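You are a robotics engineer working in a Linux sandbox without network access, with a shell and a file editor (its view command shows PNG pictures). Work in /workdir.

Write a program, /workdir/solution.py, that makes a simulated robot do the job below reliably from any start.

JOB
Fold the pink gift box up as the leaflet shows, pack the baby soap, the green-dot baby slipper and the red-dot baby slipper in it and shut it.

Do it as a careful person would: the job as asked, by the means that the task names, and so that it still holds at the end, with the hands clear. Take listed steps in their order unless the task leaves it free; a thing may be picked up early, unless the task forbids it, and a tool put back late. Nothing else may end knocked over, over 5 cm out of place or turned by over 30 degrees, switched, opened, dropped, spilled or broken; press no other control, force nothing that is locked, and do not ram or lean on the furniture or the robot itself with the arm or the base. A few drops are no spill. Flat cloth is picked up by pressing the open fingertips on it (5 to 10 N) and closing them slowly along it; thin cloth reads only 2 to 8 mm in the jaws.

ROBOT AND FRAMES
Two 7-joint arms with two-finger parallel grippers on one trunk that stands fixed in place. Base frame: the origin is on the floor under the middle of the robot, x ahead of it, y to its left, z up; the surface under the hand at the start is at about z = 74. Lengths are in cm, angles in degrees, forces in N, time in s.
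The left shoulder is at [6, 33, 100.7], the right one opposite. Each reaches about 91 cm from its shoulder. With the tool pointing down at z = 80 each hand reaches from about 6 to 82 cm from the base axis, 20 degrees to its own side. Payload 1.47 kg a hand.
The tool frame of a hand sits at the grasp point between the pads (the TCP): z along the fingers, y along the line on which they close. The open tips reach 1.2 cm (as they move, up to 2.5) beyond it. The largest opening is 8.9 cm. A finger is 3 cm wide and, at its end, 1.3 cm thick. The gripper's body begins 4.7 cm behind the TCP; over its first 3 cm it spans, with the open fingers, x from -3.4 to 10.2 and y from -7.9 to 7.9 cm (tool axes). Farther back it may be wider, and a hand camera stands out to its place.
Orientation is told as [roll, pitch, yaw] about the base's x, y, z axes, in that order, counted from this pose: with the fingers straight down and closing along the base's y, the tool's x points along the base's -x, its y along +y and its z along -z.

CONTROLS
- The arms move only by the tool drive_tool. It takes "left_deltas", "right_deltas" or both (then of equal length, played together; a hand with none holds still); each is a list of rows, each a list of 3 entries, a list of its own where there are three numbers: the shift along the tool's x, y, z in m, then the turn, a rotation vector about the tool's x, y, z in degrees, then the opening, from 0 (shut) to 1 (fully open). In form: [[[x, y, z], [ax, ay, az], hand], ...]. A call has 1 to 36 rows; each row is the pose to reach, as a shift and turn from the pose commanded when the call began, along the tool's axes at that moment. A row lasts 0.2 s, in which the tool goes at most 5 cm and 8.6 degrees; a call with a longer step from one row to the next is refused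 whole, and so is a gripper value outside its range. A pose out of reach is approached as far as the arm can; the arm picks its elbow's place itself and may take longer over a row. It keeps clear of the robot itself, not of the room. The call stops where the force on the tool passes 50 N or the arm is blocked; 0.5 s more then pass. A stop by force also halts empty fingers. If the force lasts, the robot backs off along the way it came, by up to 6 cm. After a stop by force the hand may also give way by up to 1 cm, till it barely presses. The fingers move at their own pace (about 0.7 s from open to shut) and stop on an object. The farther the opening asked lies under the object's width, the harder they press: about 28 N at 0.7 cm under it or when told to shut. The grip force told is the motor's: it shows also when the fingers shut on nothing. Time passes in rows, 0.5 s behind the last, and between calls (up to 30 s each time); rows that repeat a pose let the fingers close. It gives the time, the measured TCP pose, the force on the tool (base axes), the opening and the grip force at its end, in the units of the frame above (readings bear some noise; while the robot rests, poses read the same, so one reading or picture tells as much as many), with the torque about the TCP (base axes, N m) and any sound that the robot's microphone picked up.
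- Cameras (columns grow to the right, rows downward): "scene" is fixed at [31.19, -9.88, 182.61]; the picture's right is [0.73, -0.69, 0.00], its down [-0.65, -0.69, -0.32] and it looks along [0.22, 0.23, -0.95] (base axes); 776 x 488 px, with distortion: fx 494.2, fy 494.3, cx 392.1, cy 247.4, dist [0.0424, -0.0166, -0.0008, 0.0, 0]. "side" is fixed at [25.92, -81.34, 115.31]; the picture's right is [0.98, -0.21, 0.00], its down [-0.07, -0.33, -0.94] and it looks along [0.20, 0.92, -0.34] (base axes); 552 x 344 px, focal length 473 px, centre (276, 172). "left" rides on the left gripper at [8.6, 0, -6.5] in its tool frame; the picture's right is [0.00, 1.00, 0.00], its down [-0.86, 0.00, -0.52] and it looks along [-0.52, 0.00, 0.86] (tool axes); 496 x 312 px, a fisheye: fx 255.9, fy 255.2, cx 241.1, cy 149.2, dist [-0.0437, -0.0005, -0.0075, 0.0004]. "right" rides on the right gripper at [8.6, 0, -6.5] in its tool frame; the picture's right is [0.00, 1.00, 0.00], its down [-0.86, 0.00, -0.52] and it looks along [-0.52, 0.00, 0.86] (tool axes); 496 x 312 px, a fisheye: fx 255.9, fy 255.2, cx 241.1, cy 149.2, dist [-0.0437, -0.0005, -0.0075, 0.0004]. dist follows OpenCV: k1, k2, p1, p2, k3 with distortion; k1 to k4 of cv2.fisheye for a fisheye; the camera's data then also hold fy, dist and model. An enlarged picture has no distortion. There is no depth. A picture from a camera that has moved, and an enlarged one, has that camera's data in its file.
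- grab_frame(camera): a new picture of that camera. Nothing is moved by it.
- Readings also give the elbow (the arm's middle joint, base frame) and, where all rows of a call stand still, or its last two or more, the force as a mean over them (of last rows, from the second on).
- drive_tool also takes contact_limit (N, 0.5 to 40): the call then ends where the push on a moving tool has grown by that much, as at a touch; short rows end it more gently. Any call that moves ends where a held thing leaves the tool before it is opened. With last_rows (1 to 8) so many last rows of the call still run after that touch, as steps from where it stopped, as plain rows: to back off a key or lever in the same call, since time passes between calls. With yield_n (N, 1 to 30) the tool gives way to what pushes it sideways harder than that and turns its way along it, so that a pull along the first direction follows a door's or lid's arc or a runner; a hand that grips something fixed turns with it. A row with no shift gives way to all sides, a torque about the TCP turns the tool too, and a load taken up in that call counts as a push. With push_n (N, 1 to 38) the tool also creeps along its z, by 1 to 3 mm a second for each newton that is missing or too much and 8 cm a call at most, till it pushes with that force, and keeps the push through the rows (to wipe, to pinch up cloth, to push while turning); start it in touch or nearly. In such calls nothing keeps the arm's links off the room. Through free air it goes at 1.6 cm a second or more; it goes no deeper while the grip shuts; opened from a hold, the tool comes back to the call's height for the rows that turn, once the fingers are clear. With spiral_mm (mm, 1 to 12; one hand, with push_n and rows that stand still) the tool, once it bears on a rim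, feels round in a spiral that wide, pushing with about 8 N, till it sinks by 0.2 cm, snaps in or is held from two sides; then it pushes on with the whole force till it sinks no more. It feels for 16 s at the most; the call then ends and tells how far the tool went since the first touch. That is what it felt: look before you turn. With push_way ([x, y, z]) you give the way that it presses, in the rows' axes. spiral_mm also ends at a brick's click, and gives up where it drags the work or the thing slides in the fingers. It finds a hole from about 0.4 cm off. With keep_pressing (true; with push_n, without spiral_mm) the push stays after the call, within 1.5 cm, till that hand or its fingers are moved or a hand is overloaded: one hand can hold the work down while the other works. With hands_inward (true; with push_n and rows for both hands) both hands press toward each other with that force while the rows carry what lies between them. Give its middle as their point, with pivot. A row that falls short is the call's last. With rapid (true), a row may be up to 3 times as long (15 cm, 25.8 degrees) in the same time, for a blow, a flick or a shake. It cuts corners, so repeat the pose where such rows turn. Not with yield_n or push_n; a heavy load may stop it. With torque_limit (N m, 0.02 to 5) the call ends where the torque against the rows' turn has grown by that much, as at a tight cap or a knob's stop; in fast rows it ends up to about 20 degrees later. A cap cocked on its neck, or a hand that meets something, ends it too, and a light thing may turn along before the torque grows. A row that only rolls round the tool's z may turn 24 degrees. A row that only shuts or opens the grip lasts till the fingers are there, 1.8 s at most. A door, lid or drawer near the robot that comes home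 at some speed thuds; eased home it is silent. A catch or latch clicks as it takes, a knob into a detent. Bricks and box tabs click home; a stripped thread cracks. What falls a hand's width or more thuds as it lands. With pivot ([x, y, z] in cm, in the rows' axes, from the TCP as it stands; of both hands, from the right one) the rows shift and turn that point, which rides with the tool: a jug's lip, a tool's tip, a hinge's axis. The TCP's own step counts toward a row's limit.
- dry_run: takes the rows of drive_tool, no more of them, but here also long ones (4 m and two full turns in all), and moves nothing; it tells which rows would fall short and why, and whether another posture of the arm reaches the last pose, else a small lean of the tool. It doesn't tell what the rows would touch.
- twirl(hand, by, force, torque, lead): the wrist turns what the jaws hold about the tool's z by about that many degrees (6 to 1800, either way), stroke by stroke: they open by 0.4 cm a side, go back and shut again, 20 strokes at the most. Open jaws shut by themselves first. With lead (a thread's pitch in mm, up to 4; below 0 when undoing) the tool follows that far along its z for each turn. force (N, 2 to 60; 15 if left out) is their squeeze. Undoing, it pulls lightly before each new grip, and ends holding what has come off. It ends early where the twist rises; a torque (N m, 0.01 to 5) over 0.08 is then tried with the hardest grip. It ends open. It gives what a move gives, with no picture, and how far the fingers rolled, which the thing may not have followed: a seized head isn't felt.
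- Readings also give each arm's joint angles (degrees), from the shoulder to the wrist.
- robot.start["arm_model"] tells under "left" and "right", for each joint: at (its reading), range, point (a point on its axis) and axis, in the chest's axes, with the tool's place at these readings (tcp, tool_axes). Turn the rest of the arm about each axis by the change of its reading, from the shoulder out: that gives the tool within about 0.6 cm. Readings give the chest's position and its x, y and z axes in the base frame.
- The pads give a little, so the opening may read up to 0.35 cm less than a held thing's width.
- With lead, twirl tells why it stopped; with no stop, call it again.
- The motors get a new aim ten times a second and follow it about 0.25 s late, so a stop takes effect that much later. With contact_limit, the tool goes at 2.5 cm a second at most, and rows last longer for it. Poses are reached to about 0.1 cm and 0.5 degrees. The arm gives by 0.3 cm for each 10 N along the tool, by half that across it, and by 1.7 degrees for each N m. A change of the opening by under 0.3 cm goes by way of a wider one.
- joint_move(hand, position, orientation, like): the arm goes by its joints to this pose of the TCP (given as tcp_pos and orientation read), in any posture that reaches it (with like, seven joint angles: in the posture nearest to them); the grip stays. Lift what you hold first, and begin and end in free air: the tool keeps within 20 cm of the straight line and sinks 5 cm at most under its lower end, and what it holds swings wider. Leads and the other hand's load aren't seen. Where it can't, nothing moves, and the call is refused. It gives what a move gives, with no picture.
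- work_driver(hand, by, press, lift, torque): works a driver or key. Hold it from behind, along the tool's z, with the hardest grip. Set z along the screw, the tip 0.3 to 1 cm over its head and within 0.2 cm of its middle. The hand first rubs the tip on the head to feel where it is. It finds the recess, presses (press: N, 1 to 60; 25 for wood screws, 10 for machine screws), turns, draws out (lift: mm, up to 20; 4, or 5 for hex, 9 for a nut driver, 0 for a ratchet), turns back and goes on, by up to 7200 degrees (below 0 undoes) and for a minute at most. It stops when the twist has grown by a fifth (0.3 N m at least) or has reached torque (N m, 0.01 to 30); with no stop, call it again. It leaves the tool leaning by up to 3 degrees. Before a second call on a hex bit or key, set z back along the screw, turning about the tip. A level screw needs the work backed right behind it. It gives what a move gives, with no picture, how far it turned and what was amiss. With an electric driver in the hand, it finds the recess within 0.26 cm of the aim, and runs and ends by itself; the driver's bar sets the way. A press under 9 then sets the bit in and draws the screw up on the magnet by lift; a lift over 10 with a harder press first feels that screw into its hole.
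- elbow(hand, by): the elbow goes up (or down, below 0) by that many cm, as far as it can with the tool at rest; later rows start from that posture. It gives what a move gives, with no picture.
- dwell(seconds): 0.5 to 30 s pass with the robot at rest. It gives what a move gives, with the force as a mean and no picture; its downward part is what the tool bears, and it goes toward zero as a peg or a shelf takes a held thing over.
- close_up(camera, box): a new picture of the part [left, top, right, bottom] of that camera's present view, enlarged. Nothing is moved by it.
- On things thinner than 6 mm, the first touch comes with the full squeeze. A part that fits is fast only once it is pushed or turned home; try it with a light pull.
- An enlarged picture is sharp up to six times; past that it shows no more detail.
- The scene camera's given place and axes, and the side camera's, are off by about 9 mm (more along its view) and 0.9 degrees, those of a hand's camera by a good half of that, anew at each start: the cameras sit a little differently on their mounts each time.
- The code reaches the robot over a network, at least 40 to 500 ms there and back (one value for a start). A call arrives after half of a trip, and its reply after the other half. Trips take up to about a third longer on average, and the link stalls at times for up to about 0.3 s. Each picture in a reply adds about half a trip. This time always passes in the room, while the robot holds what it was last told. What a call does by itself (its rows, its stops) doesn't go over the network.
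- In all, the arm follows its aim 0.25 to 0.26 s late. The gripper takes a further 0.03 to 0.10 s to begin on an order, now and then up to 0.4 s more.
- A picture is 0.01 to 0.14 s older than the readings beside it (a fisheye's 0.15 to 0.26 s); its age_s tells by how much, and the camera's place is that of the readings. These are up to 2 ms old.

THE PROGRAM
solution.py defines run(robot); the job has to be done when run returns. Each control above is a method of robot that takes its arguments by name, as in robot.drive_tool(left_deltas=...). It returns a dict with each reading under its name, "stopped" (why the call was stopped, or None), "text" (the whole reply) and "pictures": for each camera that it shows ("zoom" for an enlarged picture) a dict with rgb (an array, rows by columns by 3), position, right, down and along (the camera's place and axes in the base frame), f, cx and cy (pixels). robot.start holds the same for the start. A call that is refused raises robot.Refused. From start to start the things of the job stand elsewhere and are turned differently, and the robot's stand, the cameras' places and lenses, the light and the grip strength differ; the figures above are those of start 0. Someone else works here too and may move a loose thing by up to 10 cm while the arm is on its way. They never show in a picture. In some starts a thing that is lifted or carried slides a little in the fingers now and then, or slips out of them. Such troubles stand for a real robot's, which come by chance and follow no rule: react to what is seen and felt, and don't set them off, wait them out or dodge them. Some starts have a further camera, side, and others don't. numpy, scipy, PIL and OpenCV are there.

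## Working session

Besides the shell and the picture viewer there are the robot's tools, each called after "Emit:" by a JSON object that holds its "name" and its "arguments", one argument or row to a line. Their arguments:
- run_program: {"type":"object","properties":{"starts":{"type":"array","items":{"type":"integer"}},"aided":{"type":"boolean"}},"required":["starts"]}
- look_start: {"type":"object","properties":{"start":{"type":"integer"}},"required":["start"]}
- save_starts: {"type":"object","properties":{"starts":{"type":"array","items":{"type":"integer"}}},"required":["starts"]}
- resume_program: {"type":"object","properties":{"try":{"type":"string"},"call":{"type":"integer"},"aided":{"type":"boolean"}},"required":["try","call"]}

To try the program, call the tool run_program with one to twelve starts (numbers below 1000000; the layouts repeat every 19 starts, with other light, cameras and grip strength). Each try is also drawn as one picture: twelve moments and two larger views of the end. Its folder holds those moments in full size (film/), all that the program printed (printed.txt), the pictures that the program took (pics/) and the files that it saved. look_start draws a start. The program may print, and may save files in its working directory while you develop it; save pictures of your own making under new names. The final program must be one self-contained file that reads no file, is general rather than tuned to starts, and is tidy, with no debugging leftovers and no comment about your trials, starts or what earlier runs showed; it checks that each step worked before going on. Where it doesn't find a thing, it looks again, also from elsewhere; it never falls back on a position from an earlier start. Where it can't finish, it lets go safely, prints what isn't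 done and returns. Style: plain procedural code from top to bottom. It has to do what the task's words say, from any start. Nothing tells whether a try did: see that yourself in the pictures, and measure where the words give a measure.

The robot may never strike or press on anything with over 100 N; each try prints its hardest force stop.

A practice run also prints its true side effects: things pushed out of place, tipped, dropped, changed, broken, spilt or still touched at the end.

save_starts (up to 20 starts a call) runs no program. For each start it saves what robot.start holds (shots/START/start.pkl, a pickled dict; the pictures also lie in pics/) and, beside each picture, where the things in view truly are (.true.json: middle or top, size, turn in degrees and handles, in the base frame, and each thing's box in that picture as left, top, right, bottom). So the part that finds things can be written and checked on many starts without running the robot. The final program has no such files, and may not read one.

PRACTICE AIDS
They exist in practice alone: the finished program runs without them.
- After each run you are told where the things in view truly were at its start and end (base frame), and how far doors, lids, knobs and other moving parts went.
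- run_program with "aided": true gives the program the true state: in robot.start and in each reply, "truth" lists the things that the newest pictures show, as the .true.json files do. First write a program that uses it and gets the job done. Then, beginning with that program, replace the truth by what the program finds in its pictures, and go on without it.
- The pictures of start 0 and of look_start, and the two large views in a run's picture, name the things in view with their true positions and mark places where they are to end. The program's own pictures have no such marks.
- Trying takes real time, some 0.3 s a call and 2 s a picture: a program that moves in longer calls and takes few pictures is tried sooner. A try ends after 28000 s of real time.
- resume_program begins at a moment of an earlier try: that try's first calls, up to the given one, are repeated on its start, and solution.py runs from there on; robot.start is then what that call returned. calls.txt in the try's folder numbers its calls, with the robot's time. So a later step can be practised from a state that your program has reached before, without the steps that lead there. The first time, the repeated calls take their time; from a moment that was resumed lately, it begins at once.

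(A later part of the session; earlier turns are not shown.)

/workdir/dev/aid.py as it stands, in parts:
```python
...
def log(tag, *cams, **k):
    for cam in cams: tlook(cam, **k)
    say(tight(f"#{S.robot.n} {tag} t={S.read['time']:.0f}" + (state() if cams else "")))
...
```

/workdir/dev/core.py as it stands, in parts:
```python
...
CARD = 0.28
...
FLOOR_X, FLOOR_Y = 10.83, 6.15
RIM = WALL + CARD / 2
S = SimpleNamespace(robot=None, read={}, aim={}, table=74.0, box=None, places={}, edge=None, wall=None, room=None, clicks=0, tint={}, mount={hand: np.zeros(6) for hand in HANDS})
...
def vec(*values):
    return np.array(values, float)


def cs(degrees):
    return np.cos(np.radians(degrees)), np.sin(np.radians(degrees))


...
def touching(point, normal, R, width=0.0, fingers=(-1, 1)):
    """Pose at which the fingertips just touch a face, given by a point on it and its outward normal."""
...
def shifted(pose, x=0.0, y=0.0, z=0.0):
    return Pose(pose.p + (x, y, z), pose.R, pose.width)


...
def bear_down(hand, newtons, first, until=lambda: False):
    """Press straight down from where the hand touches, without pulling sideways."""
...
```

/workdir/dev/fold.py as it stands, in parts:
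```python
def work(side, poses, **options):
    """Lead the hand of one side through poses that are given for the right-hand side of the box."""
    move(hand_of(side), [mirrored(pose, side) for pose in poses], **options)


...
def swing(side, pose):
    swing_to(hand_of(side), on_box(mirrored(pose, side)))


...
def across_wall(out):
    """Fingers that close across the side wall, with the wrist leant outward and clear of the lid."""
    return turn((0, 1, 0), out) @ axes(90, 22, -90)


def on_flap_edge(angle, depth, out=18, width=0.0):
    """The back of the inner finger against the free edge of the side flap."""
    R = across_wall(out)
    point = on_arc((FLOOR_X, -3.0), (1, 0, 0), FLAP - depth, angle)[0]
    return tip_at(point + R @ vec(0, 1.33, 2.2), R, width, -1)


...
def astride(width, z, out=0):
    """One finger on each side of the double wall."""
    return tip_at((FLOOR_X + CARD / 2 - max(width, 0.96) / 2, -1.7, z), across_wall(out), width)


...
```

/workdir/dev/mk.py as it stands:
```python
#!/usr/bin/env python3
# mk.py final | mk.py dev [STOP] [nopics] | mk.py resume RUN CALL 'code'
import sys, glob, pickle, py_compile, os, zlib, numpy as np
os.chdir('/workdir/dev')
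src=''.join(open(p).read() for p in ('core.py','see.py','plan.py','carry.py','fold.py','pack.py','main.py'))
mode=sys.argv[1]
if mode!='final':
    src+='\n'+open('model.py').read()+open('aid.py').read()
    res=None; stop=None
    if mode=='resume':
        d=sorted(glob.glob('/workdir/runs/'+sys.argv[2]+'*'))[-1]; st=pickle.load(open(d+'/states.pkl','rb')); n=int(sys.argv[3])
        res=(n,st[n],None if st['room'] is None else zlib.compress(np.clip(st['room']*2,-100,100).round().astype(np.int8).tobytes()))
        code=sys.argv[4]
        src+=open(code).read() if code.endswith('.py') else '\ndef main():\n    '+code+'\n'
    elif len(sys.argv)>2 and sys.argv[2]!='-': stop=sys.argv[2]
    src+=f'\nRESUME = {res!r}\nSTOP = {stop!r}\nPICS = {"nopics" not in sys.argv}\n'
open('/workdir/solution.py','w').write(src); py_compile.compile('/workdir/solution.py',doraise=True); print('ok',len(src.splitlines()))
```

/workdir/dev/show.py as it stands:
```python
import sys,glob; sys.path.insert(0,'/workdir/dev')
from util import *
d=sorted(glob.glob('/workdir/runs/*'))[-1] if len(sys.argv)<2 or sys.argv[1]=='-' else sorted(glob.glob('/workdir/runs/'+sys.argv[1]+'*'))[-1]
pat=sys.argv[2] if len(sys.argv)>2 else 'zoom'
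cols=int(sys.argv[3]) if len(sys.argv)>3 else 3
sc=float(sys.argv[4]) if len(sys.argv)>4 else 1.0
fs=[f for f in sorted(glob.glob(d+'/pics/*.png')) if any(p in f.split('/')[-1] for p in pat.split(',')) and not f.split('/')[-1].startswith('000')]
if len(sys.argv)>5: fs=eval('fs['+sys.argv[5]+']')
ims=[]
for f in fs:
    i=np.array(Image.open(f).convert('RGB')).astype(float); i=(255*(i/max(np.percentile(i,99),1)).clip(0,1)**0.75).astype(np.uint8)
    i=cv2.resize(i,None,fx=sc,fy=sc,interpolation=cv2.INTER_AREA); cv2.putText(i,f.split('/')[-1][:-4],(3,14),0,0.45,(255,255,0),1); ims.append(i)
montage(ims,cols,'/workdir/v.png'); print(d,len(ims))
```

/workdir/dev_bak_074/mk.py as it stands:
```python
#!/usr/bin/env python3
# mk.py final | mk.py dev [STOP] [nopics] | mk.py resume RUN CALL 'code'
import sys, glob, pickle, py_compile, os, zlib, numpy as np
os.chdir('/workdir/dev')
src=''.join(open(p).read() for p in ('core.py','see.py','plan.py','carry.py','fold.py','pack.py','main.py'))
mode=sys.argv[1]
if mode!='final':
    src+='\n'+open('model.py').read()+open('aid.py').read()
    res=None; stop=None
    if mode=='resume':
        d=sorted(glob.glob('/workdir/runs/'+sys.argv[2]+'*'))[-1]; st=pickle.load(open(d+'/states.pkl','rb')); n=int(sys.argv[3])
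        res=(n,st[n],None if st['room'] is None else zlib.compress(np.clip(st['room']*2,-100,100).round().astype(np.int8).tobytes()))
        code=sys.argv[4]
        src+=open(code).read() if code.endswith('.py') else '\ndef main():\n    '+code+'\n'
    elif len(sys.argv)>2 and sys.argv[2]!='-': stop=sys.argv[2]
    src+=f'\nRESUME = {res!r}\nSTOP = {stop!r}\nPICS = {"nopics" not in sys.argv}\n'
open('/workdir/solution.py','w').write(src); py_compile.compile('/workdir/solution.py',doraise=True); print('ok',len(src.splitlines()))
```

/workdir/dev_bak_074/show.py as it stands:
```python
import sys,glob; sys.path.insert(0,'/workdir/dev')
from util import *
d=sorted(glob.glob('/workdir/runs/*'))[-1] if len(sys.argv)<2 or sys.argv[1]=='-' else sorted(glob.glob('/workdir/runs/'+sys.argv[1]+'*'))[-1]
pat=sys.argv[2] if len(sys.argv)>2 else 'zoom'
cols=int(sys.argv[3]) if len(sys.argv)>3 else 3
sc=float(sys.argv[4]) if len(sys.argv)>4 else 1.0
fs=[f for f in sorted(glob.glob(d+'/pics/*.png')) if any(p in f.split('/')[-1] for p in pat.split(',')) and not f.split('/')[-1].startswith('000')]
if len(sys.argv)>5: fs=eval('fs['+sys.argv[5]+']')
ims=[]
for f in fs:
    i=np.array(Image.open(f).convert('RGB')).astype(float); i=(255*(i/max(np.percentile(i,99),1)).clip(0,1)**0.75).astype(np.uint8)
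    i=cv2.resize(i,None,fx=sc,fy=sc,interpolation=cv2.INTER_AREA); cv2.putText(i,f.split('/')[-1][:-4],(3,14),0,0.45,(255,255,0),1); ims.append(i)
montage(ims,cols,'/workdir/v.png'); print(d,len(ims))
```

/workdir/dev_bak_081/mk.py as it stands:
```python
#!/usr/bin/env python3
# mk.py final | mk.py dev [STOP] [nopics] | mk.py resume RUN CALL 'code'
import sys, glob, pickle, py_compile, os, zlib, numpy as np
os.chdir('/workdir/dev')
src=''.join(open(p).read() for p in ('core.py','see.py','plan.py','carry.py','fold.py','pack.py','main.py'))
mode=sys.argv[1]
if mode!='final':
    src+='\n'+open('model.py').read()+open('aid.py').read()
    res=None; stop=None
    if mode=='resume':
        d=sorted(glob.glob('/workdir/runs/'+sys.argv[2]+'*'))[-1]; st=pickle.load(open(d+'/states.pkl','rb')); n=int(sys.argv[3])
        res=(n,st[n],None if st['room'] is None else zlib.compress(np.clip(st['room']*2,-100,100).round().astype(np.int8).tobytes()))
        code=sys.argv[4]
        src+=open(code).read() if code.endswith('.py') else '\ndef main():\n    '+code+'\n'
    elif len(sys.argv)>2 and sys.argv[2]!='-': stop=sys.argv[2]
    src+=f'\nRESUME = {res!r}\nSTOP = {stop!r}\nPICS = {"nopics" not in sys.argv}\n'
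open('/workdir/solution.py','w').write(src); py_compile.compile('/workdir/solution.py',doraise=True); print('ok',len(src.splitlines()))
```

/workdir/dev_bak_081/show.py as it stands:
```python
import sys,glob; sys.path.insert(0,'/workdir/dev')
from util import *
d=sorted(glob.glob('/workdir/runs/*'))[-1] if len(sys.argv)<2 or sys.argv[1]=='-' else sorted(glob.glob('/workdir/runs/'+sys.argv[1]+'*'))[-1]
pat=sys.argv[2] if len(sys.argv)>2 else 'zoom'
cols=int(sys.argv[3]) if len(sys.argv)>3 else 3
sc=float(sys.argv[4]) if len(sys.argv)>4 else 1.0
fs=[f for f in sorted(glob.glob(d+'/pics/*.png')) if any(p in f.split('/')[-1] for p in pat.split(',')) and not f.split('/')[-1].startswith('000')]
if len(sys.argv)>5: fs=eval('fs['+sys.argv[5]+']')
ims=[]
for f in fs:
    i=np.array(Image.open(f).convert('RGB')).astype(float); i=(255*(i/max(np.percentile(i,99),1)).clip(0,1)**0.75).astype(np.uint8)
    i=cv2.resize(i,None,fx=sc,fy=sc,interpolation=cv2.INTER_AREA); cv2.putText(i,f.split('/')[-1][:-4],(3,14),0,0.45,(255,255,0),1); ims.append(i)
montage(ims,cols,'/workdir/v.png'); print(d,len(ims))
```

```bash
cd /workdir/dev; cat pack.py; cat aid.py; cat lg.sh
```

```text
def over_box(x, y, height, opening, camera=-90):
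    """The pose that holds an item at a place in the box's frame, by default with the camera away from the lid."""
    return around(placed(vec(x, y, 0), S.box), height, S.box[2] + camera, opening)


def find_box(view):
    """Note where the folded box stands, from a picture that shows its front and its sides."""
    place, match = fit([view], BOX, "pink", S.box, CLOSE_SPANS)
    if match < 0.4:
        place, match = fit([view], BOX, "pink", search_box([view]), CLOSE_SPANS)
    if match < 0.4:
        raise Trouble("the box is not where it was")
    S.box = place


def beside_box(side, y, opening):
    """A pose beside the box, wide of the lid's wings."""
    return over_box(29 * side, max(y, -4), 9 if opening == GRIP else 13, opening, -90 - 50 * side)


def look_into_box(side):
    """Take a picture from over the box with the empty hand, and note where the box stands."""
    hand = hand_of(side)
    glide(hand, over_box(0, -5, 16, OPEN))
    view = look(hand)
    glide(hand, beside_box(side, -4, OPEN))
    step_aside(side)
    find_box(view)
    return view


def put_in(side, item):
    """Bring the held item over its spot, see how it sits in the fingers, lower it and let go."""
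    hand, (x, y, drop) = hand_of(side), item.spot
    glide(hand, over_box(x, -4, 9, GRIP))
    go(hand, [over_box(x, -2, 8, GRIP)])
    view, held = look(hand), placed(vec(x, -2, 0), S.box)
    guesses = [(*held[:2], S.box[2] + heading, 8) for heading in (0, 180)]
    place, match = max((fit([view], item.faces, item.colour, guess, CLOSE_SPANS) for guess in guesses), key=lambda found: found[1])
    slid, sagged = in_box(place)[1] + 2, 8 - place[3]
    if not holds_item(hand) or match < 0.5 or abs(slid) > 2.2 or sagged > 1.2:
        raise Trouble(f"the {item.name} has slipped in the fingers")
    find_box(view)
    go(hand, [over_box(x, y - slid - 1, 8, GRIP), over_box(x, y - slid, 7.5, GRIP)], step=1.2)
    drive({hand: [over_box(x, y - slid, CARD + drop, GRIP)]}, step=0.5, contact_limit=4)
    if measured(hand).p[2] > over_box(x, y, 3.3, GRIP).p[2] or not holds_item(hand):
        raise Trouble(f"the {item.name} did not go down into the box")
    release(hand, 11)


def lies_in_box(view, item):
    """Whether the item is at its spot, or else anywhere on the box's floor."""
    spot = placed(vec(*item.spot[:2], 0), S.box)
    if colour_share(view, item.faces, item.colour, (*spot[:2], S.box[2], CARD)) > 0.4:
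        return True
    return find_item([view], item) and (np.abs(in_box(S.places[item.name])[:2]) < (8.5, 4.5)).all()


def pack(item):
    for _ in range(5):
        origin = S.places[item.name]
        x, y, _ = in_box(origin)
        side = 1 if x > 0 else -1
        hand = hand_of(side)
        try:
            if y > 0:
                swing_to(hand, beside_box(side, y, OPEN))
            pick(hand, item, 9)
            glide(hand, beside_box(side, y, GRIP))
            go(hand, [beside_box(side, -4, GRIP)])
            put_in(side, item)
        except Trouble as trouble:
            print(f"Trying again, as {trouble}.")
            rise(hand, 13, GRIP if holds_item(hand) else S.aim[hand].width)
            if holds_item(hand):
                glide(hand, beside_box(side, -4, GRIP))
                go(hand, [beside_box(side, y, GRIP)])
                set_down(hand, item, origin, 9)
            x, y, _ = in_box((*S.aim[hand].p[:2], 0))
            if abs(x) > 12 or y > FLOOR_Y:
                glide(hand, beside_box(side, y, OPEN))
                swing_to(hand, beside_box(side, -4, OPEN))
        if lies_in_box(look_into_box(side), item):
            return
        found = any(find_item(views, item) for views in overviews(27))
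        for side in (1, -1):
            swing(side, tip_at((25, -2, 31), axes(30, 15, 0)))
            step_aside(side)
        if not found:
            break
    raise Trouble(f"the {item.name} could not be put into the box")


def on_tuck(angle):
    """Shut fingers on the outer face of the tuck flap, which is folded forward from upright by an angle."""
    c, s = cs(angle)
    normal = vec(0, c, s)
    point = vec(-2.5, FLOOR_Y, RIM + LID) + 4.3 * vec(0, -s, c)
    return touching(point + normal * CARD / 2, normal, turn((1, 0, 0), np.interp(angle, (0, 150), (-8, 22))) @ axes(0, 25, 0))


def on_wing(angle):
    """Shut fingers on the outer face of the lid's wing, which is folded forward by an angle."""
    c, s = cs(angle)
    normal = vec(s, c, 0)
    point = vec(9.7, FLOOR_Y, 11.0) + 3.7 * vec(c, -s, 0)
    toward = np.interp(angle, (0, 60, 140), (10, -15, -30))
    return touching(point + normal * CARD / 2, normal, axes(toward, 55, toward))


def fold_tuck():
    start = on_tuck(-25)
    crease(1, "tuck flap", [shifted(start, x=20, y=-8, z=8), shifted(start, z=6), start], [on_tuck(angle) for angle in np.linspace(-10, 118, 13)], 4,
           [on_tuck(angle) for angle in (100, 80, 55)] + [shifted(on_tuck(55), x=18, y=-4, z=4)])
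    step_aside(1)


def fold_wing(side, most):
    start = on_wing(-30)
    crease(side, "lid's wing", [shifted(start, x=5, y=-5, z=3), shifted(start, x=5), start], [on_wing(angle) for angle in np.linspace(-10, most, 14)], 4,
           [on_wing(angle) for angle in (120, 100, 80, 60)] + [shifted(on_wing(60), x=6, z=2)])
    step_aside(side)


def on_lid(angle, radius):
    """A point on the outer face of the lid, which is lowered from upright by an angle."""
    c, s = cs(angle)
    return vec(0, FLOOR_Y, RIM) + radius * vec(0, -s, c) + CARD / 2 * vec(0, c, s)


def over_corner(angle, tuck, width=4.0):
    """One fingertip on the lid and one on the tuck flap, so that both are led at once."""
    R = turn((1, 0, 0), np.interp(angle, (0, 65), (-12, 25))) @ axes(0, 0, 0)
    normals = np.array([cs(angle), cs(angle + tuck)])
    corner = on_lid(angle, LID)[1:] - CARD / 2 * normals[0]
    back = np.linalg.solve(normals, normals @ corner + CARD / 2 - (0, width * normals[1] @ R[1:, 1]))
    return tip_at((2.0, *back), R, width, -1)


def on_lid_top(angle, width, lean):
    return tip_at(on_lid(angle, 7.9) + (2, 0, 0), turn((1, 0, 0), lean) @ axes(0), width, -1)


def lower_lid():
    """Lead the lid down with the tuck flap bent in, until that is behind the front wall; then press the lid home."""
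    start = over_corner(0, 66)
    work(-1, [shifted(start, x=16, y=-4, z=7), shifted(start, y=0.6, z=5), shifted(start, y=0.6, z=2)], step=2.5)
    work(-1, [start, over_corner(0, 92), over_corner(3, 116)], step=0.5)
    work(-1, [over_corner(angle, np.interp(angle, (30, 60), (116, 121))) for angle in np.linspace(8, 70, 14)], step=0.5)
    work(-1, [on_lid_top(*stage) for stage in ((71, 4.6, 25), (72, 5.5, 24), (73, 6.5, 22), (74, 7.5, 19), (76, 8, 15), (84, 8, 10), (92, 8, 10))], step=0.4, rest=2)
    bear_down("left", 12, 0.5)
    work(-1, [on_lid_top(80, 8, 10), shifted(on_lid_top(80, 8, 10), z=8)], step=1.5)
    step_aside(-1)


def lid_is_down():
    """Whether the box, seen from the side, has the outline of a shut one."""
    return fit([look("right")], BOX, "pink", S.box, CLOSE_SPANS)[1] > 0.75


def shut_box():
    hold_lid(-1)
    fold_tuck()
    fold_wing(1, 141)
    hold_front(1)
    leave_lid(-1)
    fold_wing(-1, 152)
    leave_front(1)
    look_into_box(1)
    lower_lid()
    if not lid_is_down():
        raise Trouble("the lid did not stay shut")


# ---------------- development helpers
import pickle, traceback, time as _time
np.set_printoptions(precision=2, suppress=True, linewidth=250)
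S.truth = {}
S.pics = {}
LOG = open("log.txt", "w")
KEPT = []
def say(*a):
    print(*a, file=LOG, flush=True)
_print = print
def print(*a, **k):
    _print(*a, **k)
    if "file" not in k: _print("PRINT", *a, file=LOG, flush=True)
_note = note
def note(reply):
    for t in (reply.get("truth") or []):
        S.truth[t["name"].replace("pink gift box ", "")] = t
    for k, v in reply.items():
        if "out of reach" in k or "heard" in k or (k == "stopped" and v): say(f"  !! #{S.robot.n}", k, v)
    for k, v in (reply.get("pictures") or {}).items(): S.pics[k] = v
    return _note(reply)
def _project(pic, P):
    P=np.asarray(P,float)-np.asarray(pic['position'],float)
    x=P@np.asarray(pic['right']); y=P@np.asarray(pic['down']); z=P@np.asarray(pic['along'])
    return np.array([pic['f']*x/z+pic['cx'],pic['f']*y/z+pic['cy']])
def tlook(cam="side", P=(0, 0, 6), half=17):
    if cam not in S.pics:
        try: note(S.robot.grab_frame(camera=cam))
        except S.robot.Refused: return tlook("scene", P, half)
    pic = S.pics[cam]; P = on_box(Pose(vec(*P), np.eye(3), 0)).p if S.box else vec(45, 0, 76)
    c = _project(pic, P); h = half*pic["f"]/np.linalg.norm(P-pic["position"]); H,W = pic["rgb"].shape[:2]
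    note(S.robot.close_up(camera=cam, box=[int(max(0,c[0]-h*1.5)),int(max(0,c[1]-h)),int(min(W,c[0]+h*1.5)),int(min(H,c[1]+h))]))
SHORT = {"left ":"L","right ":"R"," wall":"","wall ":"","front ":"f","back ":"b","lid wing":"wing"," flap":""}
def allang():
    out = []
    for k, v in sorted(S.truth.items()):
        if "now" in v and abs(v["now"]) > 1.5:
            for a, b in SHORT.items(): k = k.replace(a, b)
            out.append(f"{k}={v['now']:.0f}")
    return " ".join(out)
def _R(): return turn(UP, S.box[2] if S.box else 0).T
def _O(): return vec(S.box[0], S.box[1], S.table) if S.box else vec(0, 0, S.table)
def tip(hand):
    m = measured(hand); return _R() @ (m.p + m.R @ vec(0, 0, reach(m.width)) - _O())
def tight(s): return s.replace("[ ", "[").replace("  ", " ").replace("  ", " ").replace("  ", " ")
def state():
    b = S.truth.get("pink gift box")
    if not b or not S.box: return ""
    return f" box{(_R() @ (vec(*b['centre']) - _O())).round(1)} {wrapped(b['yaw']-S.box[2]):.0f}/{b['tilt']} " + allang()
def log(tag, *cams, **k):
    for cam in cams: tlook(cam, **k)
    say(tight(f"#{S.robot.n} {tag} t={S.read['time']:.0f}" + (state() if cams else "")))
def fmt(a):
    if isinstance(a, Item): return a.name[:5]
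    if isinstance(a, (tuple, np.ndarray)) and np.size(np.array(a, object)) < 6:
        return "(" + " ".join(fmt(b) for b in a) + ")"
    if isinstance(a, (float, np.floating)): return f"{a:.2f}"
    if isinstance(a, (str, int, bool, np.bool_, np.integer)) or a is None: return str(a)
    return "."
def traced(name, *cams):
    f = globals()[name]
    def g(*a, **k):
        if name not in QUIET: say(f"> #{S.robot.n} {name}", *[fmt(b) for b in a if fmt(b) != "."])
        r = f(*a, **k)
        if r is not None and not isinstance(r, View): say(tight(f"  #{S.robot.n} {name} {' '.join(fmt(b) for b in a if isinstance(b, (str, Item)))} = {fmt(r) if not (isinstance(r, tuple) and isinstance(r[0], tuple)) else fmt(r[0]) + ' ' + fmt(r[1])}"))
        if cams and (PICS or name in ALWAYS): log(name, *cams)
        if name == STOP: raise SystemExit
        return r
    globals()[name] = g
QUIET = ("fit", "find_item", "plan_station", "plan_outset", "plan_parking", "camera_bearing", "colour_share", "bears_on_card", "search_box", "blank_is_there", "lid_is_down", "lies_in_box")
ALWAYS = ()
for _n in QUIET + ("survey", "park", "pick", "slide_blank", "hold_blank", "grip_front_wall", "hold_front", "hold_lid", "leave_front", "leave_lid", "crease", "put_in", "lay_out", "prise_front", "look_into_box"): traced(_n)
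for _n in ("lift_walls", "crease_walls", "fold_ears", "raise_side", "roll_side", "pack", "fold_tuck", "fold_wing", "lower_lid"): traced(_n, "side")
_view_of = view_of
def view_of(hand, picture):
    KEPT.append((S.robot.n, hand, {k: v for k, v in picture.items()}, dict(S.read), dict(S.truth), S.box, {h: m.copy() for h, m in S.mount.items()}))
    return _view_of(hand, picture)
class Spy:
    def __init__(self, robot, n):
        self._r = robot; self.start = dict(robot.start); self.Refused = robot.Refused; self.n = n; self.states = {}
        self.start.setdefault("arm_model", S.model)
    def keep(self):
        self.states[self.n] = pickle.dumps({k: ({h: tuple(p) for h, p in v.items()} if k == "aim" else v) for k, v in vars(S).items() if k not in ("robot", "model", "pics", "room") and not k.startswith("_")})
    def flush(self):
        self.keep(); self.states["room"] = S.room; pickle.dump(self.states, open("states.pkl", "wb")); pickle.dump(KEPT, open("views.pkl", "wb"))
    def __getattr__(self, name):
        f = getattr(self._r, name)
        def g(**kw):
            self.keep(); self.n += 1
            r = f(**kw)
            if name in ("drive_tool", "joint_move", "dwell", "elbow") and not (name == "dwell" and kw["seconds"] < 1):
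                old = S.read; S.read = {**{k: v for k, v in old.items() if "mean force" not in k}, **r}
                hands = [h for h in HANDS if h + "_deltas" in kw or kw.get("hand") == h] or HANDS
                say(tight(f"    . #{self.n} {name[:5]} t={r['time']:.0f} " + " ".join(f"{h[0].upper()}{tip(h).round(2)} F{(_R() @ force(h)).round(1)} w{S.read[h + '_width']} j{np.round(S.read[h + '_joint angles']).astype(int)}" for h in hands)))
                S.read = old
            return r
        return g
_run = run
def run(robot):
    spy = Spy(robot, RESUME[0] if RESUME else 0)
    try:
        if RESUME:
            S.robot = spy
            st = pickle.loads(RESUME[1]); st["aim"] = {h: Pose(*p) for h, p in st["aim"].items()}
            vars(S).update(st); S.room = RESUME[2] and np.frombuffer(__import__("zlib").decompress(RESUME[2]), np.int8).reshape(GRID.shape[:2]).astype(np.float32) / 2; note(robot.start)
            try: main()
            except Trouble as e: print("TROUBLE", e); log("trouble", "side")
        else:
            _run(spy)
    except SystemExit:
        pass
    except Exception:
        print(traceback.format_exc())
    finally:
        spy.flush()
#!/bin/bash
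# lg.sh RUN_START [from to]  : summary or detail
f=$(ls -d /workdir/runs/$1* | tail -1)/log.txt
if [ -z "$2" ]; then grep -v "^ \. \|find_item.*True\|camera_bearing\|bears_on_card = True\|^> #[0-9]* \(hold_\|leave_\|crease \)" $f | cut -c1-${W:-150}
else awk -v a=$2 -v b=$3 '{ if (match($0,/#[0-9]+/)) { n=substr($0,RSTART+1,RLENGTH-1)+0 } if (n>=a && n<=b) print }' $f | cut -c1-${W:-170}; fi
```

```bash
cd /workdir/dev; cat ../runs/083*/log.txt | grep -v '^ ' | cut -c1-260 | tail -40; echo; cat ../runs/084*/log.txt | cut -c1-260 | tail -24
```

```text
#226 90 t=493 box[-0.2 -0.2 0.1] 0/0 back=88 front=82 Lbear=84 Lfear=83 Louter=46 Ltop=4 lid=3 Rbear=90 Rfear=90 Rinner=22 Router=90 Rtop=62
#228 (90, 7.2, 10, 1.5, 55) t=495 box[-0.2 -0.2 0.1] 0/0 back=88 front=82 Lbear=84 Lfear=83 Louter=46 Ltop=4 lid=3 Rbear=88 Rfear=87 Rinner=20 Router=78 Rtop=77
#230 (110, 7.2, 10, 1.5, 75) t=496 box[-0.2 -0.2 0.1] 0/0 back=88 front=82 Lbear=84 Lfear=83 Louter=46 Ltop=4 lid=3 Rbear=89 Rfear=93 Rinner=20 Router=81 Rtop=83
#232 (130, 7.2, 10, 1.5, 97) t=497 box[-0.2 -0.2 0.1] 0/0 back=88 front=82 Lbear=84 Lfear=83 Louter=46 Ltop=4 lid=3 Rbear=89 Rfear=96 Rinner=37 Router=84 Rtop=73
#234 (130, 6, 8, 3, 95) t=498 box[-0.2 -0.3 0.1] 0/0 back=88 front=85 Lbear=84 Lfear=83 Louter=46 Ltop=4 lid=3 Rbear=89 Rfear=89 Rinner=60 Router=86 Rtop=73
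#236 (135, 4.8, 5, 4.4, 90) t=500 box[-0.2 -0.3 0.1] 0/0 back=88 front=85 Lbear=84 Lfear=83 Louter=46 Ltop=4 lid=3 Rbear=89 Rfear=89 Rinner=60 Router=86 Rtop=77
#238 astride t=502 box[-0.2 -0.3 0.1] 0/0 back=87 front=85 Lbear=84 Lfear=83 Louter=46 Ltop=4 lid=3 Rbear=89 Rfear=89 Rinner=59 Router=87 Rtop=79
#240 2.8 t=504 box[-0.2 -0.3 0.2] 0/0 back=87 front=85 Lbear=84 Lfear=83 Louter=46 Ltop=4 lid=3 Rbear=90 Rfear=89 Rinner=69 Router=89 Rtop=92
#242 squeezed t=512 box[-0.1 -0.3 0.1] 0/0 back=87 front=85 Lbear=84 Lfear=83 Louter=46 Ltop=4 lid=3 Rbear=90 Rfear=90 Rinner=108 Router=90 Rtop=72
#246 pushed t=516 box[-0.1 -0.3 0.1] 0/0 back=87 front=85 Lbear=84 Lfear=83 Louter=46 Ltop=4 lid=4 Rbear=90 Rfear=90 Rinner=100 Router=90 Rtop=80

 . #221 joint t=485 R[24.35 -2.18 14.91] F[1.3 -0.7 0.4] w0.01 j[22 -23 -4 159 24 18 0]
 . #222 drive t=486 R[21.98 -2.16 6.5 ] F[0.1 0.4 0.3] w0.01 j[53 -3 -23 155 72 2 -38]
 . #223 drive t=490 R[14.93 -2.19 9.27] F[1.2 -1.1 -0.1] w7.13 j[16 -3 14 153 -15 6 46]
 . #224 drive t=494 R[9.37 -1.46 3.71] F[-1.2 0.1 1.9] w4.84 j[26 12 7 139 -52 12 84]
#226 135 t=494 box[-0.2 -0.3 0.1] 0/0 back=88 front=83 Lbear=84 Lfear=83 Louter=46 Ltop=4 lid=3 Rbear=90 Rfear=90 Rinner=71 Router=90 Rtop=65
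 . #227 drive t=496 R[8.33 -1.7 2.67] F[-0.8 0. 1.1] w5.24 j[30 16 8 135 -54 19 87]
#228 astride t=496 box[-0.2 -0.3 0.1] 0/0 back=87 front=83 Lbear=84 Lfear=83 Louter=46 Ltop=4 lid=3 Rbear=89 Rfear=89 Rinner=70 Router=88 Rtop=67
 . #229 drive t=500 R[10.39 -1.7 1.68] F[-2.3 0.5 2.2] w0.92 j[30 15 5 138 -58 16 89]
#230 squeezed t=500 box[-0.1 -0.3 0.1] 0/0 back=87 front=83 Lbear=84 Lfear=83 Louter=46 Ltop=4 lid=3 Rbear=90 Rfear=90 Rinner=111 Router=90 Rtop=69
 . #232 drive t=502 R[10.4 -1.67 1.6 ] F[2.3 -4.7 17.6] w0.92 j[30 15 4 138 -60 16 91]
 . #233 drive t=503 R[10.39 -1.64 1.37] F[0.7 -1.1 19.7] w0.92 j[31 15 4 138 -62 16 93]
 . #234 drive t=504 R[10.39 -1.62 1.24] F[2.9 -3.3 27.3] w0.92 j[32 16 3 138 -63 15 94]
 . #235 drive t=506 R[10.38 -1.6 0.95] F[-0.2 -0.2 28.2] w0.97 j[32 16 2 137 -65 15 96]
 . #236 drive t=507 R[10.37 -1.6 0.85] F[1.5 -1.9 34.2] w0.97 j[32 16 2 137 -65 14 96]
#237 pushed t=507 box[-0.1 -0.3 0.1] 0/0 back=87 front=84 Lbear=84 Lfear=83 Louter=46 Ltop=4 lid=4 Rbear=90 Rfear=90 Rinner=101 Router=90 Rtop=79
```

```bash
cd /workdir/dev; cat t27.py; python3 t27.py 082 079 2>&1 | cut -c1-200 | head -70
```

```text
import glob,re,sys
for d in sorted(sum([glob.glob('/workdir/runs/'+p+'*') for p in sys.argv[1:]],[])):
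    try: L=open(d+'/log.txt').read().splitlines()
    except Exception: continue
    for i,l in enumerate(L):
        if l.startswith('>') and 'roll_side' in l:
            s='';on=False;end=''
            for m in L[i+1:i+40]:
                if m.startswith('>') or 'PRINT' in m: break
                if m.startswith('#'): end=' '.join(x for x in m.split() if re.match('(R|L)(inner|top)|front|back',x) and (x[0]==('R' if l.split()[-1]=='1' else 'L') or x[0] in 'fb')); break
                if 'heard' in m: s+=' *'+str(m.count('click')); continue
                g=re.search(r'[RL]\[(.*?)\] F\[(.*?)\] w([\d.]+)',m)
                if not g: continue
                p=[float(x) for x in g[1].split()];F=[float(x) for x in g[2].split()];w=float(g[3])
                if 0.45<w<1.5 and p[2]<3 and (not on or F[2]>8): s+=f" ({abs(p[0]):.2f},{p[2]:.2f}|{F[0]*(1 if p[0]>0 else -1):.0f},{F[1]:.0f},{F[2]:.0f}"+(f" w{w}" if not on else '')+')'; on=True
                elif on and F[2]>12: s+=f" T({abs(p[0]):.1f},{p[2]:.2f}|{F[2]:.0f})"
            print(d[-7:].replace('tart',''),l.split()[-1],s,end)
133 1  (10.42,1.89|-2,-1,8 w0.99) (10.42,1.87|3,-4,22) (10.41,1.73|3,-6,29) *2 T(10.2,6.90|15) T(10.1,6.88|19) back=89 front=86 Rinner=91 Rtop=88
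133 -1  (10.48,1.78|2,-1,4 w0.92) (10.46,1.65|5,-8,25) (10.48,1.44|-0,-0,26) (10.48,0.91|1,-1,27) *2 T(10.1,6.85|21) back=89 front=86 Linner=92 Ltop=88
135 1  (10.35,1.85|-1,0,5 w0.93) (10.34,1.77|4,-8,21) (10.37,1.61|1,1,22) *2 T(10.0,6.93|12) T(10.0,6.88|18) T(10.0,6.90|18) back=89 front=85 Rinner=96 Rtop=84
135 -1  (10.55,1.86|2,-0,8 w0.93) (10.54,1.72|5,-7,26) *2 T(10.1,6.83|18) T(10.1,6.85|16) T(10.1,6.80|23) back=89 front=86 Linner=86 Ltop=93
136 1  (10.45,1.72|-1,0,0 w0.93) (10.34,1.69|5,-6,19) (10.35,1.66|1,1,20) (10.33,1.25|3,-1,25) (10.34,0.83|0,-0,25) (10.33,0.79|2,-1,34) T(9.8,7.22|15) T(9.6,7.17|17) T(9.4,7.10|19) T(9.3,7.07|21) T(9
137 1  (10.70,1.91|5,-2,11 w0.9) (10.69,1.82|10,-8,27) (10.71,1.78|2,-2,30) *2 T(10.1,6.77|13) T(10.1,6.73|17) T(10.1,6.67|20) back=87 front=85 Rinner=91 Rtop=88
137 -1  (10.31,1.86|-2,0,6 w0.91) (10.30,1.84|2,-6,28) (10.33,1.73|2,-5,33) *2 T(10.1,6.88|19) back=86 front=86 Linner=94 Ltop=85
139 1  (10.59,1.81|4,0,7 w0.92) (10.58,1.69|10,-5,21) (10.61,1.53|4,-1,21) *2 T(10.1,6.77|16) T(10.1,6.72|20) back=90 front=84 Rinner=96 Rtop=83
139 -1  (10.31,1.81|-3,-2,7 w0.96) (10.30,1.51|-2,-6,19) *2 T(10.2,6.91|15) T(10.2,6.91|18) T(10.1,6.87|25) T(10.2,6.90|16) T(10.2,6.86|24) T(10.2,6.92|15) T(10.1,6.88|28) T(10.3,6.88|13) T(10.2,6.87|
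142 1  (10.39,1.91|1,-1,6 w0.92) (10.40,1.80|6,-6,23) (10.41,1.68|2,-1,24) *2 T(10.1,6.91|16) T(10.1,6.90|17) T(10.1,6.88|20) back=89 front=84 Rinner=95 Rtop=84
142 -1  (10.42,1.86|0,-0,8 w0.91) (10.38,1.58|3,-6,23) *2 T(10.0,6.80|22) back=89 front=85 Linner=88 Ltop=92
144 1  (10.45,1.91|1,0,7 w0.94) (10.42,1.89|8,-7,24) (10.43,1.84|2,1,27) (10.43,1.75|3,-2,34) *2 T(10.1,6.87|18) T(10.1,6.88|18) T(10.1,6.87|21) back=90 front=85 Rinner=91 Rtop=88
144 -1  (10.44,1.88|0,-1,13 w0.95) (10.45,1.74|0,-7,31) *2 T(10.2,6.88|17) T(10.2,6.89|18) T(10.2,6.85|23) back=89 front=86 Linner=88 Ltop=92
147 1  (10.53,1.85|2,-1,8 w0.94) (10.50,1.70|5,-7,24) *2 T(10.1,6.90|15) T(10.1,6.87|17) T(10.1,6.85|19) back=87 front=85 Rinner=89 Rtop=91
147 -1  (10.50,1.84|2,-1,9 w0.94) (10.49,1.70|5,-9,26) *2 T(10.1,6.84|16) T(10.1,6.80|20) back=87 front=86 Linner=89 Ltop=92
148 1  (10.49,1.81|2,-2,8 w0.94) (10.48,1.79|6,-9,27) (10.46,1.76|2,-1,30) (10.46,1.72|1,-1,33) (10.45,1.67|-0,-1,35) *2 T(10.1,6.91|17) T(10.1,6.93|17) T(10.1,6.90|20) back=87 front=84 Rinner=94 Rtop
148 -1  (10.41,1.85|-0,-1,8 w0.92) (10.39,1.83|5,-8,30) (10.43,1.74|2,-2,31) (10.43,1.70|0,-0,32) *2 T(10.1,6.84|20) back=86 front=85 Linner=91 Ltop=88
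150 1  (10.34,1.90|-1,1,6 w0.93) (10.33,1.73|4,-4,19) *2 T(10.0,6.90|18) T(10.0,6.86|20) back=90 front=86 Rinner=93 Rtop=87
150 -1  (10.51,1.87|2,-2,9 w0.93) (10.50,1.74|4,-7,26) *2 T(10.1,6.91|14) T(10.1,6.84|19) back=90 front=86 Linner=89 Ltop=90
151 1  (10.44,1.87|1,-1,6 w0.97) (10.44,1.84|6,-5,22) (10.43,1.77|3,-1,27) (10.43,1.69|3,-3,32) *2 T(10.0,6.86|17) T(10.0,6.86|19) back=90 front=86 Rinner=92 Rtop=88
151 -1  
137 1  (10.69,1.95|2,-2,12 w0.93) (10.69,1.85|10,-8,28) (10.70,1.82|0,1,27) *2 T(10.1,6.70|18) T(10.1,6.70|18) T(10.1,6.66|21) back=86 front=85 Rinner=90 Rtop=89
137 -1  (10.30,1.80|-4,1,4 w0.92) (10.30,1.78|2,-7,28) (10.31,1.73|0,-2,30) (10.30,1.65|1,-2,34) *2 T(10.1,6.88|19) back=86 front=85 Linner=96 Ltop=84
141 1  (10.53,1.82|4,-1,8 w0.9) (10.53,1.71|6,-6,24) (10.53,1.48|2,-2,25) (10.53,1.44|2,-3,34) T(10.1,6.93|16) *2 T(10.1,6.93|17) T(10.1,6.91|19) back=86 front=84 Rinner=97 Rtop=83
141 -1  (10.52,1.79|-1,0,5 w0.97) (10.47,1.58|5,-7,23) *2 T(10.1,6.86|19) back=85 front=85 Linner=91 Ltop=88
144 1  (10.39,1.80|-2,2,3 w0.91) (10.39,1.78|4,-6,21) (10.39,1.65|4,-4,26) *2 T(10.0,6.89|19) back=89 front=84 Rinner=96 Rtop=83
144 -1  (10.54,1.87|2,-2,13 w0.93) (10.53,1.77|6,-6,30) *2 T(10.2,6.88|14) T(10.2,6.81|19) back=89 front=85 Linner=89 Ltop=91
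153 1  (10.35,1.65|-2,1,2 w0.94) (10.36,1.47|2,-6,18) (10.37,1.44|1,-1,24) (10.38,1.17|2,-3,27) (10.39,0.84|-2,2,26) (10.39,0.80|4,-4,39) (10.39,0.79|-2,0,35) T(9.8,7.09|15) T(9.5,6.98|19) T(9.4,6.90|
153 -1  (10.51,1.65|-0,1,2 w0.91) (10.51,1.62|4,-4,21) (10.49,1.37|3,-3,27) (10.50,1.15|-1,-1,28) (10.51,0.92|1,-1,32) (10.50,0.85|-0,-2,34) T(9.5,7.08|24) T(9.7,7.12|15) T(9.3,7.02|21) T(9.3,6.99|30)
155 1  (10.38,1.78|0,1,4 w0.91) (10.37,1.78|6,-5,20) (10.37,1.74|3,-3,26) (10.36,1.55|2,-1,30) *2 T(10.1,6.96|14) T(10.1,6.95|18) T(10.1,6.96|18) T(10.1,6.94|21) back=88 front=84 Rinner=98 Rtop=82
155 -1  (10.47,1.85|1,-2,10 w0.92) (10.49,1.76|5,-7,31) (10.49,1.73|-2,-1,30) *2 T(10.1,6.91|14) T(10.1,6.88|18) T(10.1,6.87|20) back=88 front=85 Linner=91 Ltop=88
157 1  (10.49,1.85|2,-1,8 w0.92) (10.48,1.76|6,-6,23) *2 T(10.1,6.93|14) T(10.1,6.90|17) T(10.1,6.85|19) back=90 front=85 Rinner=92 Rtop=88
157 -1  (10.46,1.89|-1,-0,6 w0.92) (10.45,1.78|3,-8,28) (10.45,1.74|0,-3,32) *2 T(10.1,6.87|18) T(10.1,6.87|18) T(10.1,6.87|19) back=90 front=86 Linner=90 Ltop=89
159 1  (10.40,1.65|-2,-1,3 w0.95) (10.40,1.57|3,-5,17) (10.40,1.34|0,-1,18) (10.40,1.31|3,-4,28) (10.37,1.02|1,-0,28) (10.39,0.82|2,-0,33) (10.39,0.81|1,-0,33) (10.39,0.80|0,-2,38) T(9.7,7.19|16) T(9.
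162 1  (10.40,1.84|1,0,6 w0.92) (10.40,1.83|6,-5,22) (10.39,1.79|4,-3,28) (10.38,1.70|2,-1,30) *2 T(10.1,6.95|13) T(10.1,6.94|18) T(10.1,6.95|18) T(10.1,6.93|21) back=89 front=84 Rinner=97 Rtop=82
162 -1  (10.46,1.85|1,-1,10 w0.9) (10.47,1.74|4,-7,28) (10.45,1.69|1,-3,34) *2 T(10.1,6.91|14) T(10.1,6.86|19) back=89 front=85 Linner=92 Ltop=87
164 1  (10.62,1.64|4,-1,4 w0.93) (10.61,1.62|9,-5,23) (10.62,1.44|1,-2,24) (10.63,1.20|1,-1,28) (10.63,1.17|3,-2,36) T(10.0,6.76|21) *2 back=86 front=84 Rinner=99 Rtop=80
164 -1  (10.36,1.79|-2,-1,5 w0.95) (10.38,1.56|2,-6,20) *2 T(9.9,6.84|22) back=85 front=84 Linner=92 Ltop=87
165 1  (10.42,1.80|0,-1,8 w0.92) (10.42,1.68|4,-6,21) *2 T(10.0,6.91|16) T(10.0,6.90|18) T(10.0,6.89|19) back=86 front=84 Rinner=94 Rtop=85
165 -1  (10.49,1.85|3,-1,9 w0.94) (10.49,1.80|7,-8,29) (10.50,1.74|0,1,28) *2 T(10.1,6.84|17) T(10.1,6.81|18) T(10.1,6.79|21) back=86 front=86 Linner=86 Ltop=93
168 1  (10.44,1.74|-1,1,4 w0.9) (10.43,1.73|3,-4,22) (10.44,1.55|2,-4,27) (10.44,1.52|1,-3,35) T(10.1,6.94|16) *2 T(10.1,6.95|16) T(10.1,6.92|22) back=88 front=84 Rinner=97 Rtop=82
168 -1  (10.40,1.89|0,-2,8 w0.9) (10.40,1.63|3,-5,22) *2 T(10.1,6.88|20) back=87 front=85 Linner=94 Ltop=85
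170 1  (10.39,1.81|1,-0,4 w0.92) (10.38,1.73|6,-6,19) (10.40,1.53|3,0,23) *2 T(10.2,6.87|19) back=87 front=85 Rinner=91 Rtop=88
170 -1  (10.52,1.82|3,-0,10 w0.95) (10.51,1.74|5,-7,28) (10.54,1.67|2,-4,32) *2 T(10.1,6.94|12) T(10.1,6.83|19) back=86 front=86 Linner=88 Ltop=91
```

```bash
cd /workdir/dev; cat > x2.py <<'E'
def on_inner2(angle, radius, width, out):
    c, s = cs(angle)
    top = min(angle - 20, 92)
    hinge = vec(FLOOR_X, -2.6, RIM) + 0.68 * vec(-cs(top)[1], 0, cs(top)[0])
    normal = vec(c, 0, s)
    return touching(hinge + radius * vec(-s, 0, c) + normal * CARD / 2, normal, across_wall(out), width, (-1,))
def main():
    side=1; hand='right'; clicks=S.clicks+2
    L=lambda t:log(t,'side',P=(11,0,5),half=8)
    swing(side, shifted(on_flap_edge(40, -1.5), x=2, z=8))
    work(side, [shifted(on_flap_edge(40, -1.5), x=1, z=6), on_flap_edge(40, -1.0)])
    work(side, [on_flap_edge(*stage) for stage in ((46, 0.4), (55, 0.6, 18, 1), (65, 0.7, 15, 3), (78, 0.7, 10, 5), (92, 0.7, 10, 7.2))], step=0.8)
    for st in (((20,3.2,7.2,10),(35,2.2,7.2,10)),((65,2.0,7.2,10),),((90,2.0,7.2,10),),((112,2.1,7.2,10),),((122,3.2,6.2,8),(135,4.4,4.8,5))):
        work(side,[on_inner2(*s) for s in st],step=0.6); L(str(st[-1]))
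    work(side, [astride(5.2, 3.4, 3), astride(5.2, 2.6)], step=0.5); L('astride')
    work(side, [astride(width, np.interp(width, (1, 2.4, 3.6, 5.2), (1.6, 1.72, 1.87, 2.5))) for width in np.linspace(4.8, 0, 13)], rest=4); L('squeezed')
    bear_down(hand, 36, 0.8, lambda: S.clicks >= clicks); L('pushed')
E
python3 mk.py resume 082_start159 220 x2.py
```

```text
ok 1467
```

Emit:
{"name": "resume_program", "arguments": {
  "try": "082_start159",
  "call": 220,
  "aided": true
}}

```text
start 159: the program ran to its end; ended at 522 s after 25 calls; force stops 0; side effects: gift lid is still touched; gift left dust is still touched; gift right side is still touched; gift right roll is still touched; gift right inner is still touched; picture: runs/085_start159/film.png
truly, at the start (base frame, cm): pink gift box middle [40.3, -2.9, 74.1], turned -80.0 degrees; baby soap middle [54.3, 24.0, 75.2], turned -176.0 degrees; pink gift box inside top [40.7, -2.9, 74.3], turned -80.0 degrees; green-dot baby slipper middle [43.7, 37.6, 75.6], turned 172.0 degrees; red-dot baby slipper middle [26.2, -25.0, 75.6], turned 19.0 degrees; pink gift box right outer wall middle [42.7, -16.6, 74.1], turned to 0.0 degrees (shut 90.0, open 0.0); pink gift box right wall top middle [43.3, -20.0, 74.1], turned to 0.0 degrees (shut 90.0, open 0.0); pink gift box right back ear middle [51.5, -14.4, 74.1], turned to 0.0 degrees (shut 90.0, open 0.0); pink gift box left back ear middle [46.9, 11.7, 74.1], turned to 0.0 degrees (shut 90.0, open 0.0); pink gift box left inner wall middle [36.7, 17.4, 74.1], turned to 0.0 degrees (shut 90.0, open 0.0); pink gift box right inner wall middle [43.9, -23.2, 74.1], turned to 0.0 degrees (shut 90.0, open 0.0); pink gift box left lid wing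 middle [56.3, 12.0, 74.1], turned to 0.0 degrees (shut 90.0, open 0.0); pink gift box right front ear middle [33.7, -17.6, 74.1], turned to -0.0 degrees (shut 90.0, open 0.0); pink gift box left wall top middle [37.3, 14.1, 74.1], turned to 0.0 degrees (shut 90.0, open 0.0); pink gift box back wall middle [49.4, -1.3, 74.1], turned to -0.0 degrees (shut 90.0, open 0.0); pink gift box left outer wall middle [37.8, 10.7, 74.1], turned to 0.0 degrees (shut 90.0, open 0.0)
truly, at the end (base frame, cm): pink gift box middle [46.4, 5.0, 74.1], turned -90.0 degrees; pink gift box inside top [46.8, 5.0, 74.3], turned -90.0 degrees; green-dot baby slipper middle [43.8, 39.0, 75.6], turned -91.0 degrees; red-dot baby slipper middle [26.2, -25.0, 75.6], turned 19.0 degrees; pink gift box right front ear middle [42.7, -5.5, 77.2], turned to 89.4 degrees (shut 90.0, open 0.0); pink gift box right inner wall middle [46.3, -4.2, 77.3], turned to 63.2 degrees (shut 90.0, open 0.0); pink gift box right outer wall middle [46.3, -5.9, 77.2], turned to 89.0 degrees (shut 90.0, open 0.0); pink gift box right wall top middle [46.3, -5.5, 80.2], turned to 97.7 degrees (shut 90.0, open 0.0); pink gift box left lid wing middle [52.9, 17.0, 86.3], turned to 0.2 degrees (shut 90.0, open 0.0); pink gift box right back ear middle [50.0, -5.5, 77.3], turned to 89.4 degrees (shut 90.0, open 0.0); pink gift box lid middle [52.9, 5.0, 86.2], turned to 4.1 degrees (shut 90.0, open 0.0); pink gift box front wall middle [40.0, 5.0, 77.2], turned to 86.2 degrees (shut 90.0, open 0.0); pink gift box tuck flap middle [52.9, 5.0, 94.9], turned to -0.0 degrees (shut 90.0, open 0.0); pink gift box back wall middle [52.7, 5.0, 77.2], turned to 86.1 degrees (shut 90.0, open 0.0); pink gift box left back ear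 middle [50.0, 15.9, 77.3], turned to 82.7 degrees (shut 90.0, open 0.0); pink gift box right lid wing middle [52.9, -6.9, 86.3], turned to 0.6 degrees (shut 90.0, open 0.0)
truly, parts that move: pink gift box right outer wall turns from 90 (shut) to 0 (open) degrees: 0 at the start, 0 to 90.4 on the way, 89 at the end; pink gift box right wall top turns from 90 (shut) to 0 (open) degrees: 0 at the start, 0 to 98.9 on the way, 97.7 at the end; pink gift box right back ear turns from 90 (shut) to 0 (open) degrees: 0 at the start, 0 to 90.1 on the way, 89.4 at the end; pink gift box left back ear turns from 90 (shut) to 0 (open) degrees: 0 at the start, 0 to 84.4 on the way, 82.7 at the end; pink gift box left inner wall turns from 90 (shut) to 0 (open) degrees: 0 at the start, 0 to 1.4 on the way, 1.3 at the end; pink gift box right inner wall turns from 90 (shut) to 0 (open) degrees: 0 at the start, 0 to 63.2 on the way, 63.2 at the end; pink gift box left lid wing turns from 90 (shut) to 0 (open) degrees: 0 at the start, -0.3 to 0.7 on the way, 0.2 at the end; pink gift box right front ear turns from 90 (shut) to 0 (open) degrees: -0 at the start, -0 to 90.2 on the way, 89.4 at the end
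```

```bash
cd /workdir/dev; cat ../runs/085*/log.txt | sed 's/Lbear.*lid=. //' | cut -c1-200; python3 show.py 085 zoom 4 0.6
```

```text
 . #221 joint t=485 R[24.35 -2.18 14.93] F[1.3 -0.8 0.4] w0.01 j[22 -23 -4 159 24 18 0]
 . #222 drive t=486 R[21.98 -2.23 6.56] F[0.2 0.7 -0.5] w0.01 j[55 -4 -25 155 73 3 -39]
 . #223 drive t=490 R[14.93 -2.18 9.25] F[0.9 0.8 0.8] w7.16 j[17 -3 13 152 -16 7 48]
 . #224 drive t=491 R[13.77 -1.36 8.53] F[1.5 0.2 2.7] w7.24 j[16 1 13 150 -24 6 54]
#226 (35, 2.2, 7.2, 10) t=491 box[-0.2 -0.2 0.1] 0/0 back=88 front=90 Rbear=90 Rfear=90 Rinner=10 Router=90 Rtop=12
 . #227 drive t=492 R[12.68 -1.35 7.55] F[1.4 -0.3 3.3] w7.35 j[17 4 12 148 -32 5 62]
#228 (65, 2.0, 7.2, 10) t=492 box[-0.2 -0.2 0.1] 0/0 back=88 front=90 Rbear=90 Rfear=90 Rinner=12 Router=90 Rtop=15
 . #229 drive t=494 R[11.95 -1.33 6.72] F[0.6 0.5 5.4] w7.43 j[19 6 10 146 -40 5 70]
#230 (90, 2.0, 7.2, 10) t=494 box[-0.2 -0.2 0.1] 0/0 back=88 front=90 Rbear=90 Rfear=90 Rinner=12 Router=90 Rtop=26
 . #231 drive t=495 R[11.6 -1.33 5.73] F[1.1 0.1 5. ] w7.52 j[22 8 6 145 -47 3 76]
#232 (112, 2.1, 7.2, 10) t=495 box[-0.2 -0.2 0.1] 0/0 back=88 front=90 Rbear=90 Rfear=90 Rinner=12 Router=90 Rtop=39
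 . #233 drive t=498 R[9.45 -1.23 3.76] F[2.9 1.9 6.3] w5.29 j[28 13 5 139 -52 11 84]
#234 (135, 4.4, 4.8, 5) t=498 box[-0.3 -0.5 0.1] -1/0 back=88 front=83 Rbear=90 Rfear=90 Rinner=14 Router=90 Rtop=69
 . #235 drive t=500 R[8.56 -1.6 2.93] F[3.2 1.3 5.5] w5.7 j[32 15 6 136 -52 18 86]
#236 astride t=500 box[-0.3 -0.5 0.1] -1/0 back=87 front=84 Rbear=90 Rfear=90 Rinner=14 Router=90 Rtop=84
 . #237 drive t=514 R[9.76 -1.63 2.46] F[-6. 1.4 11.5] w4.42 j[31 14 5 138 -54 16 86]
#238 squeezed t=514 box[-0.1 -0.7 0.1] 0/0 back=87 front=86 Rbear=89 Rfear=89 Rinner=11 Router=88 Rtop=97
 . #239 drive t=515 R[9.73 -1.64 2.25] F[-2.2 -3.2 25. ] w4.4 j[31 15 4 137 -55 16 87]
 . #240 drive t=517 R[9.64 -1.63 1.81] F[-0.8 -0.7 28. ] w4.4 j[32 16 4 137 -56 16 89]
 . #241 drive t=518 R[9.54 -1.74 1.08] F[-6.5 2.8 17. ] w4.63 j[32 17 3 136 -58 16 90]
 . #242 drive t=520 R[9.47 -1.77 0.7 ] F[0.3 -2.9 24.6] w4.86 j[33 18 3 136 -58 16 91]
 . #243 drive t=521 R[9.47 -1.76 0.69] F[0.5 -1. 32.1] w4.81 j[33 18 3 136 -59 16 91]
 . #244 drive t=522 R[9.48 -1.77 0.68] F[1.2 -1.8 36.9] w4.84 j[33 18 3 136 -59 16 91]
#245 pushed t=522 box[-0. -0.6 0.1] 0/0 back=86 front=86 Rbear=89 Rfear=89 Rinner=63 Router=89 Rtop=98
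/workdir/runs/085_start159 8
```

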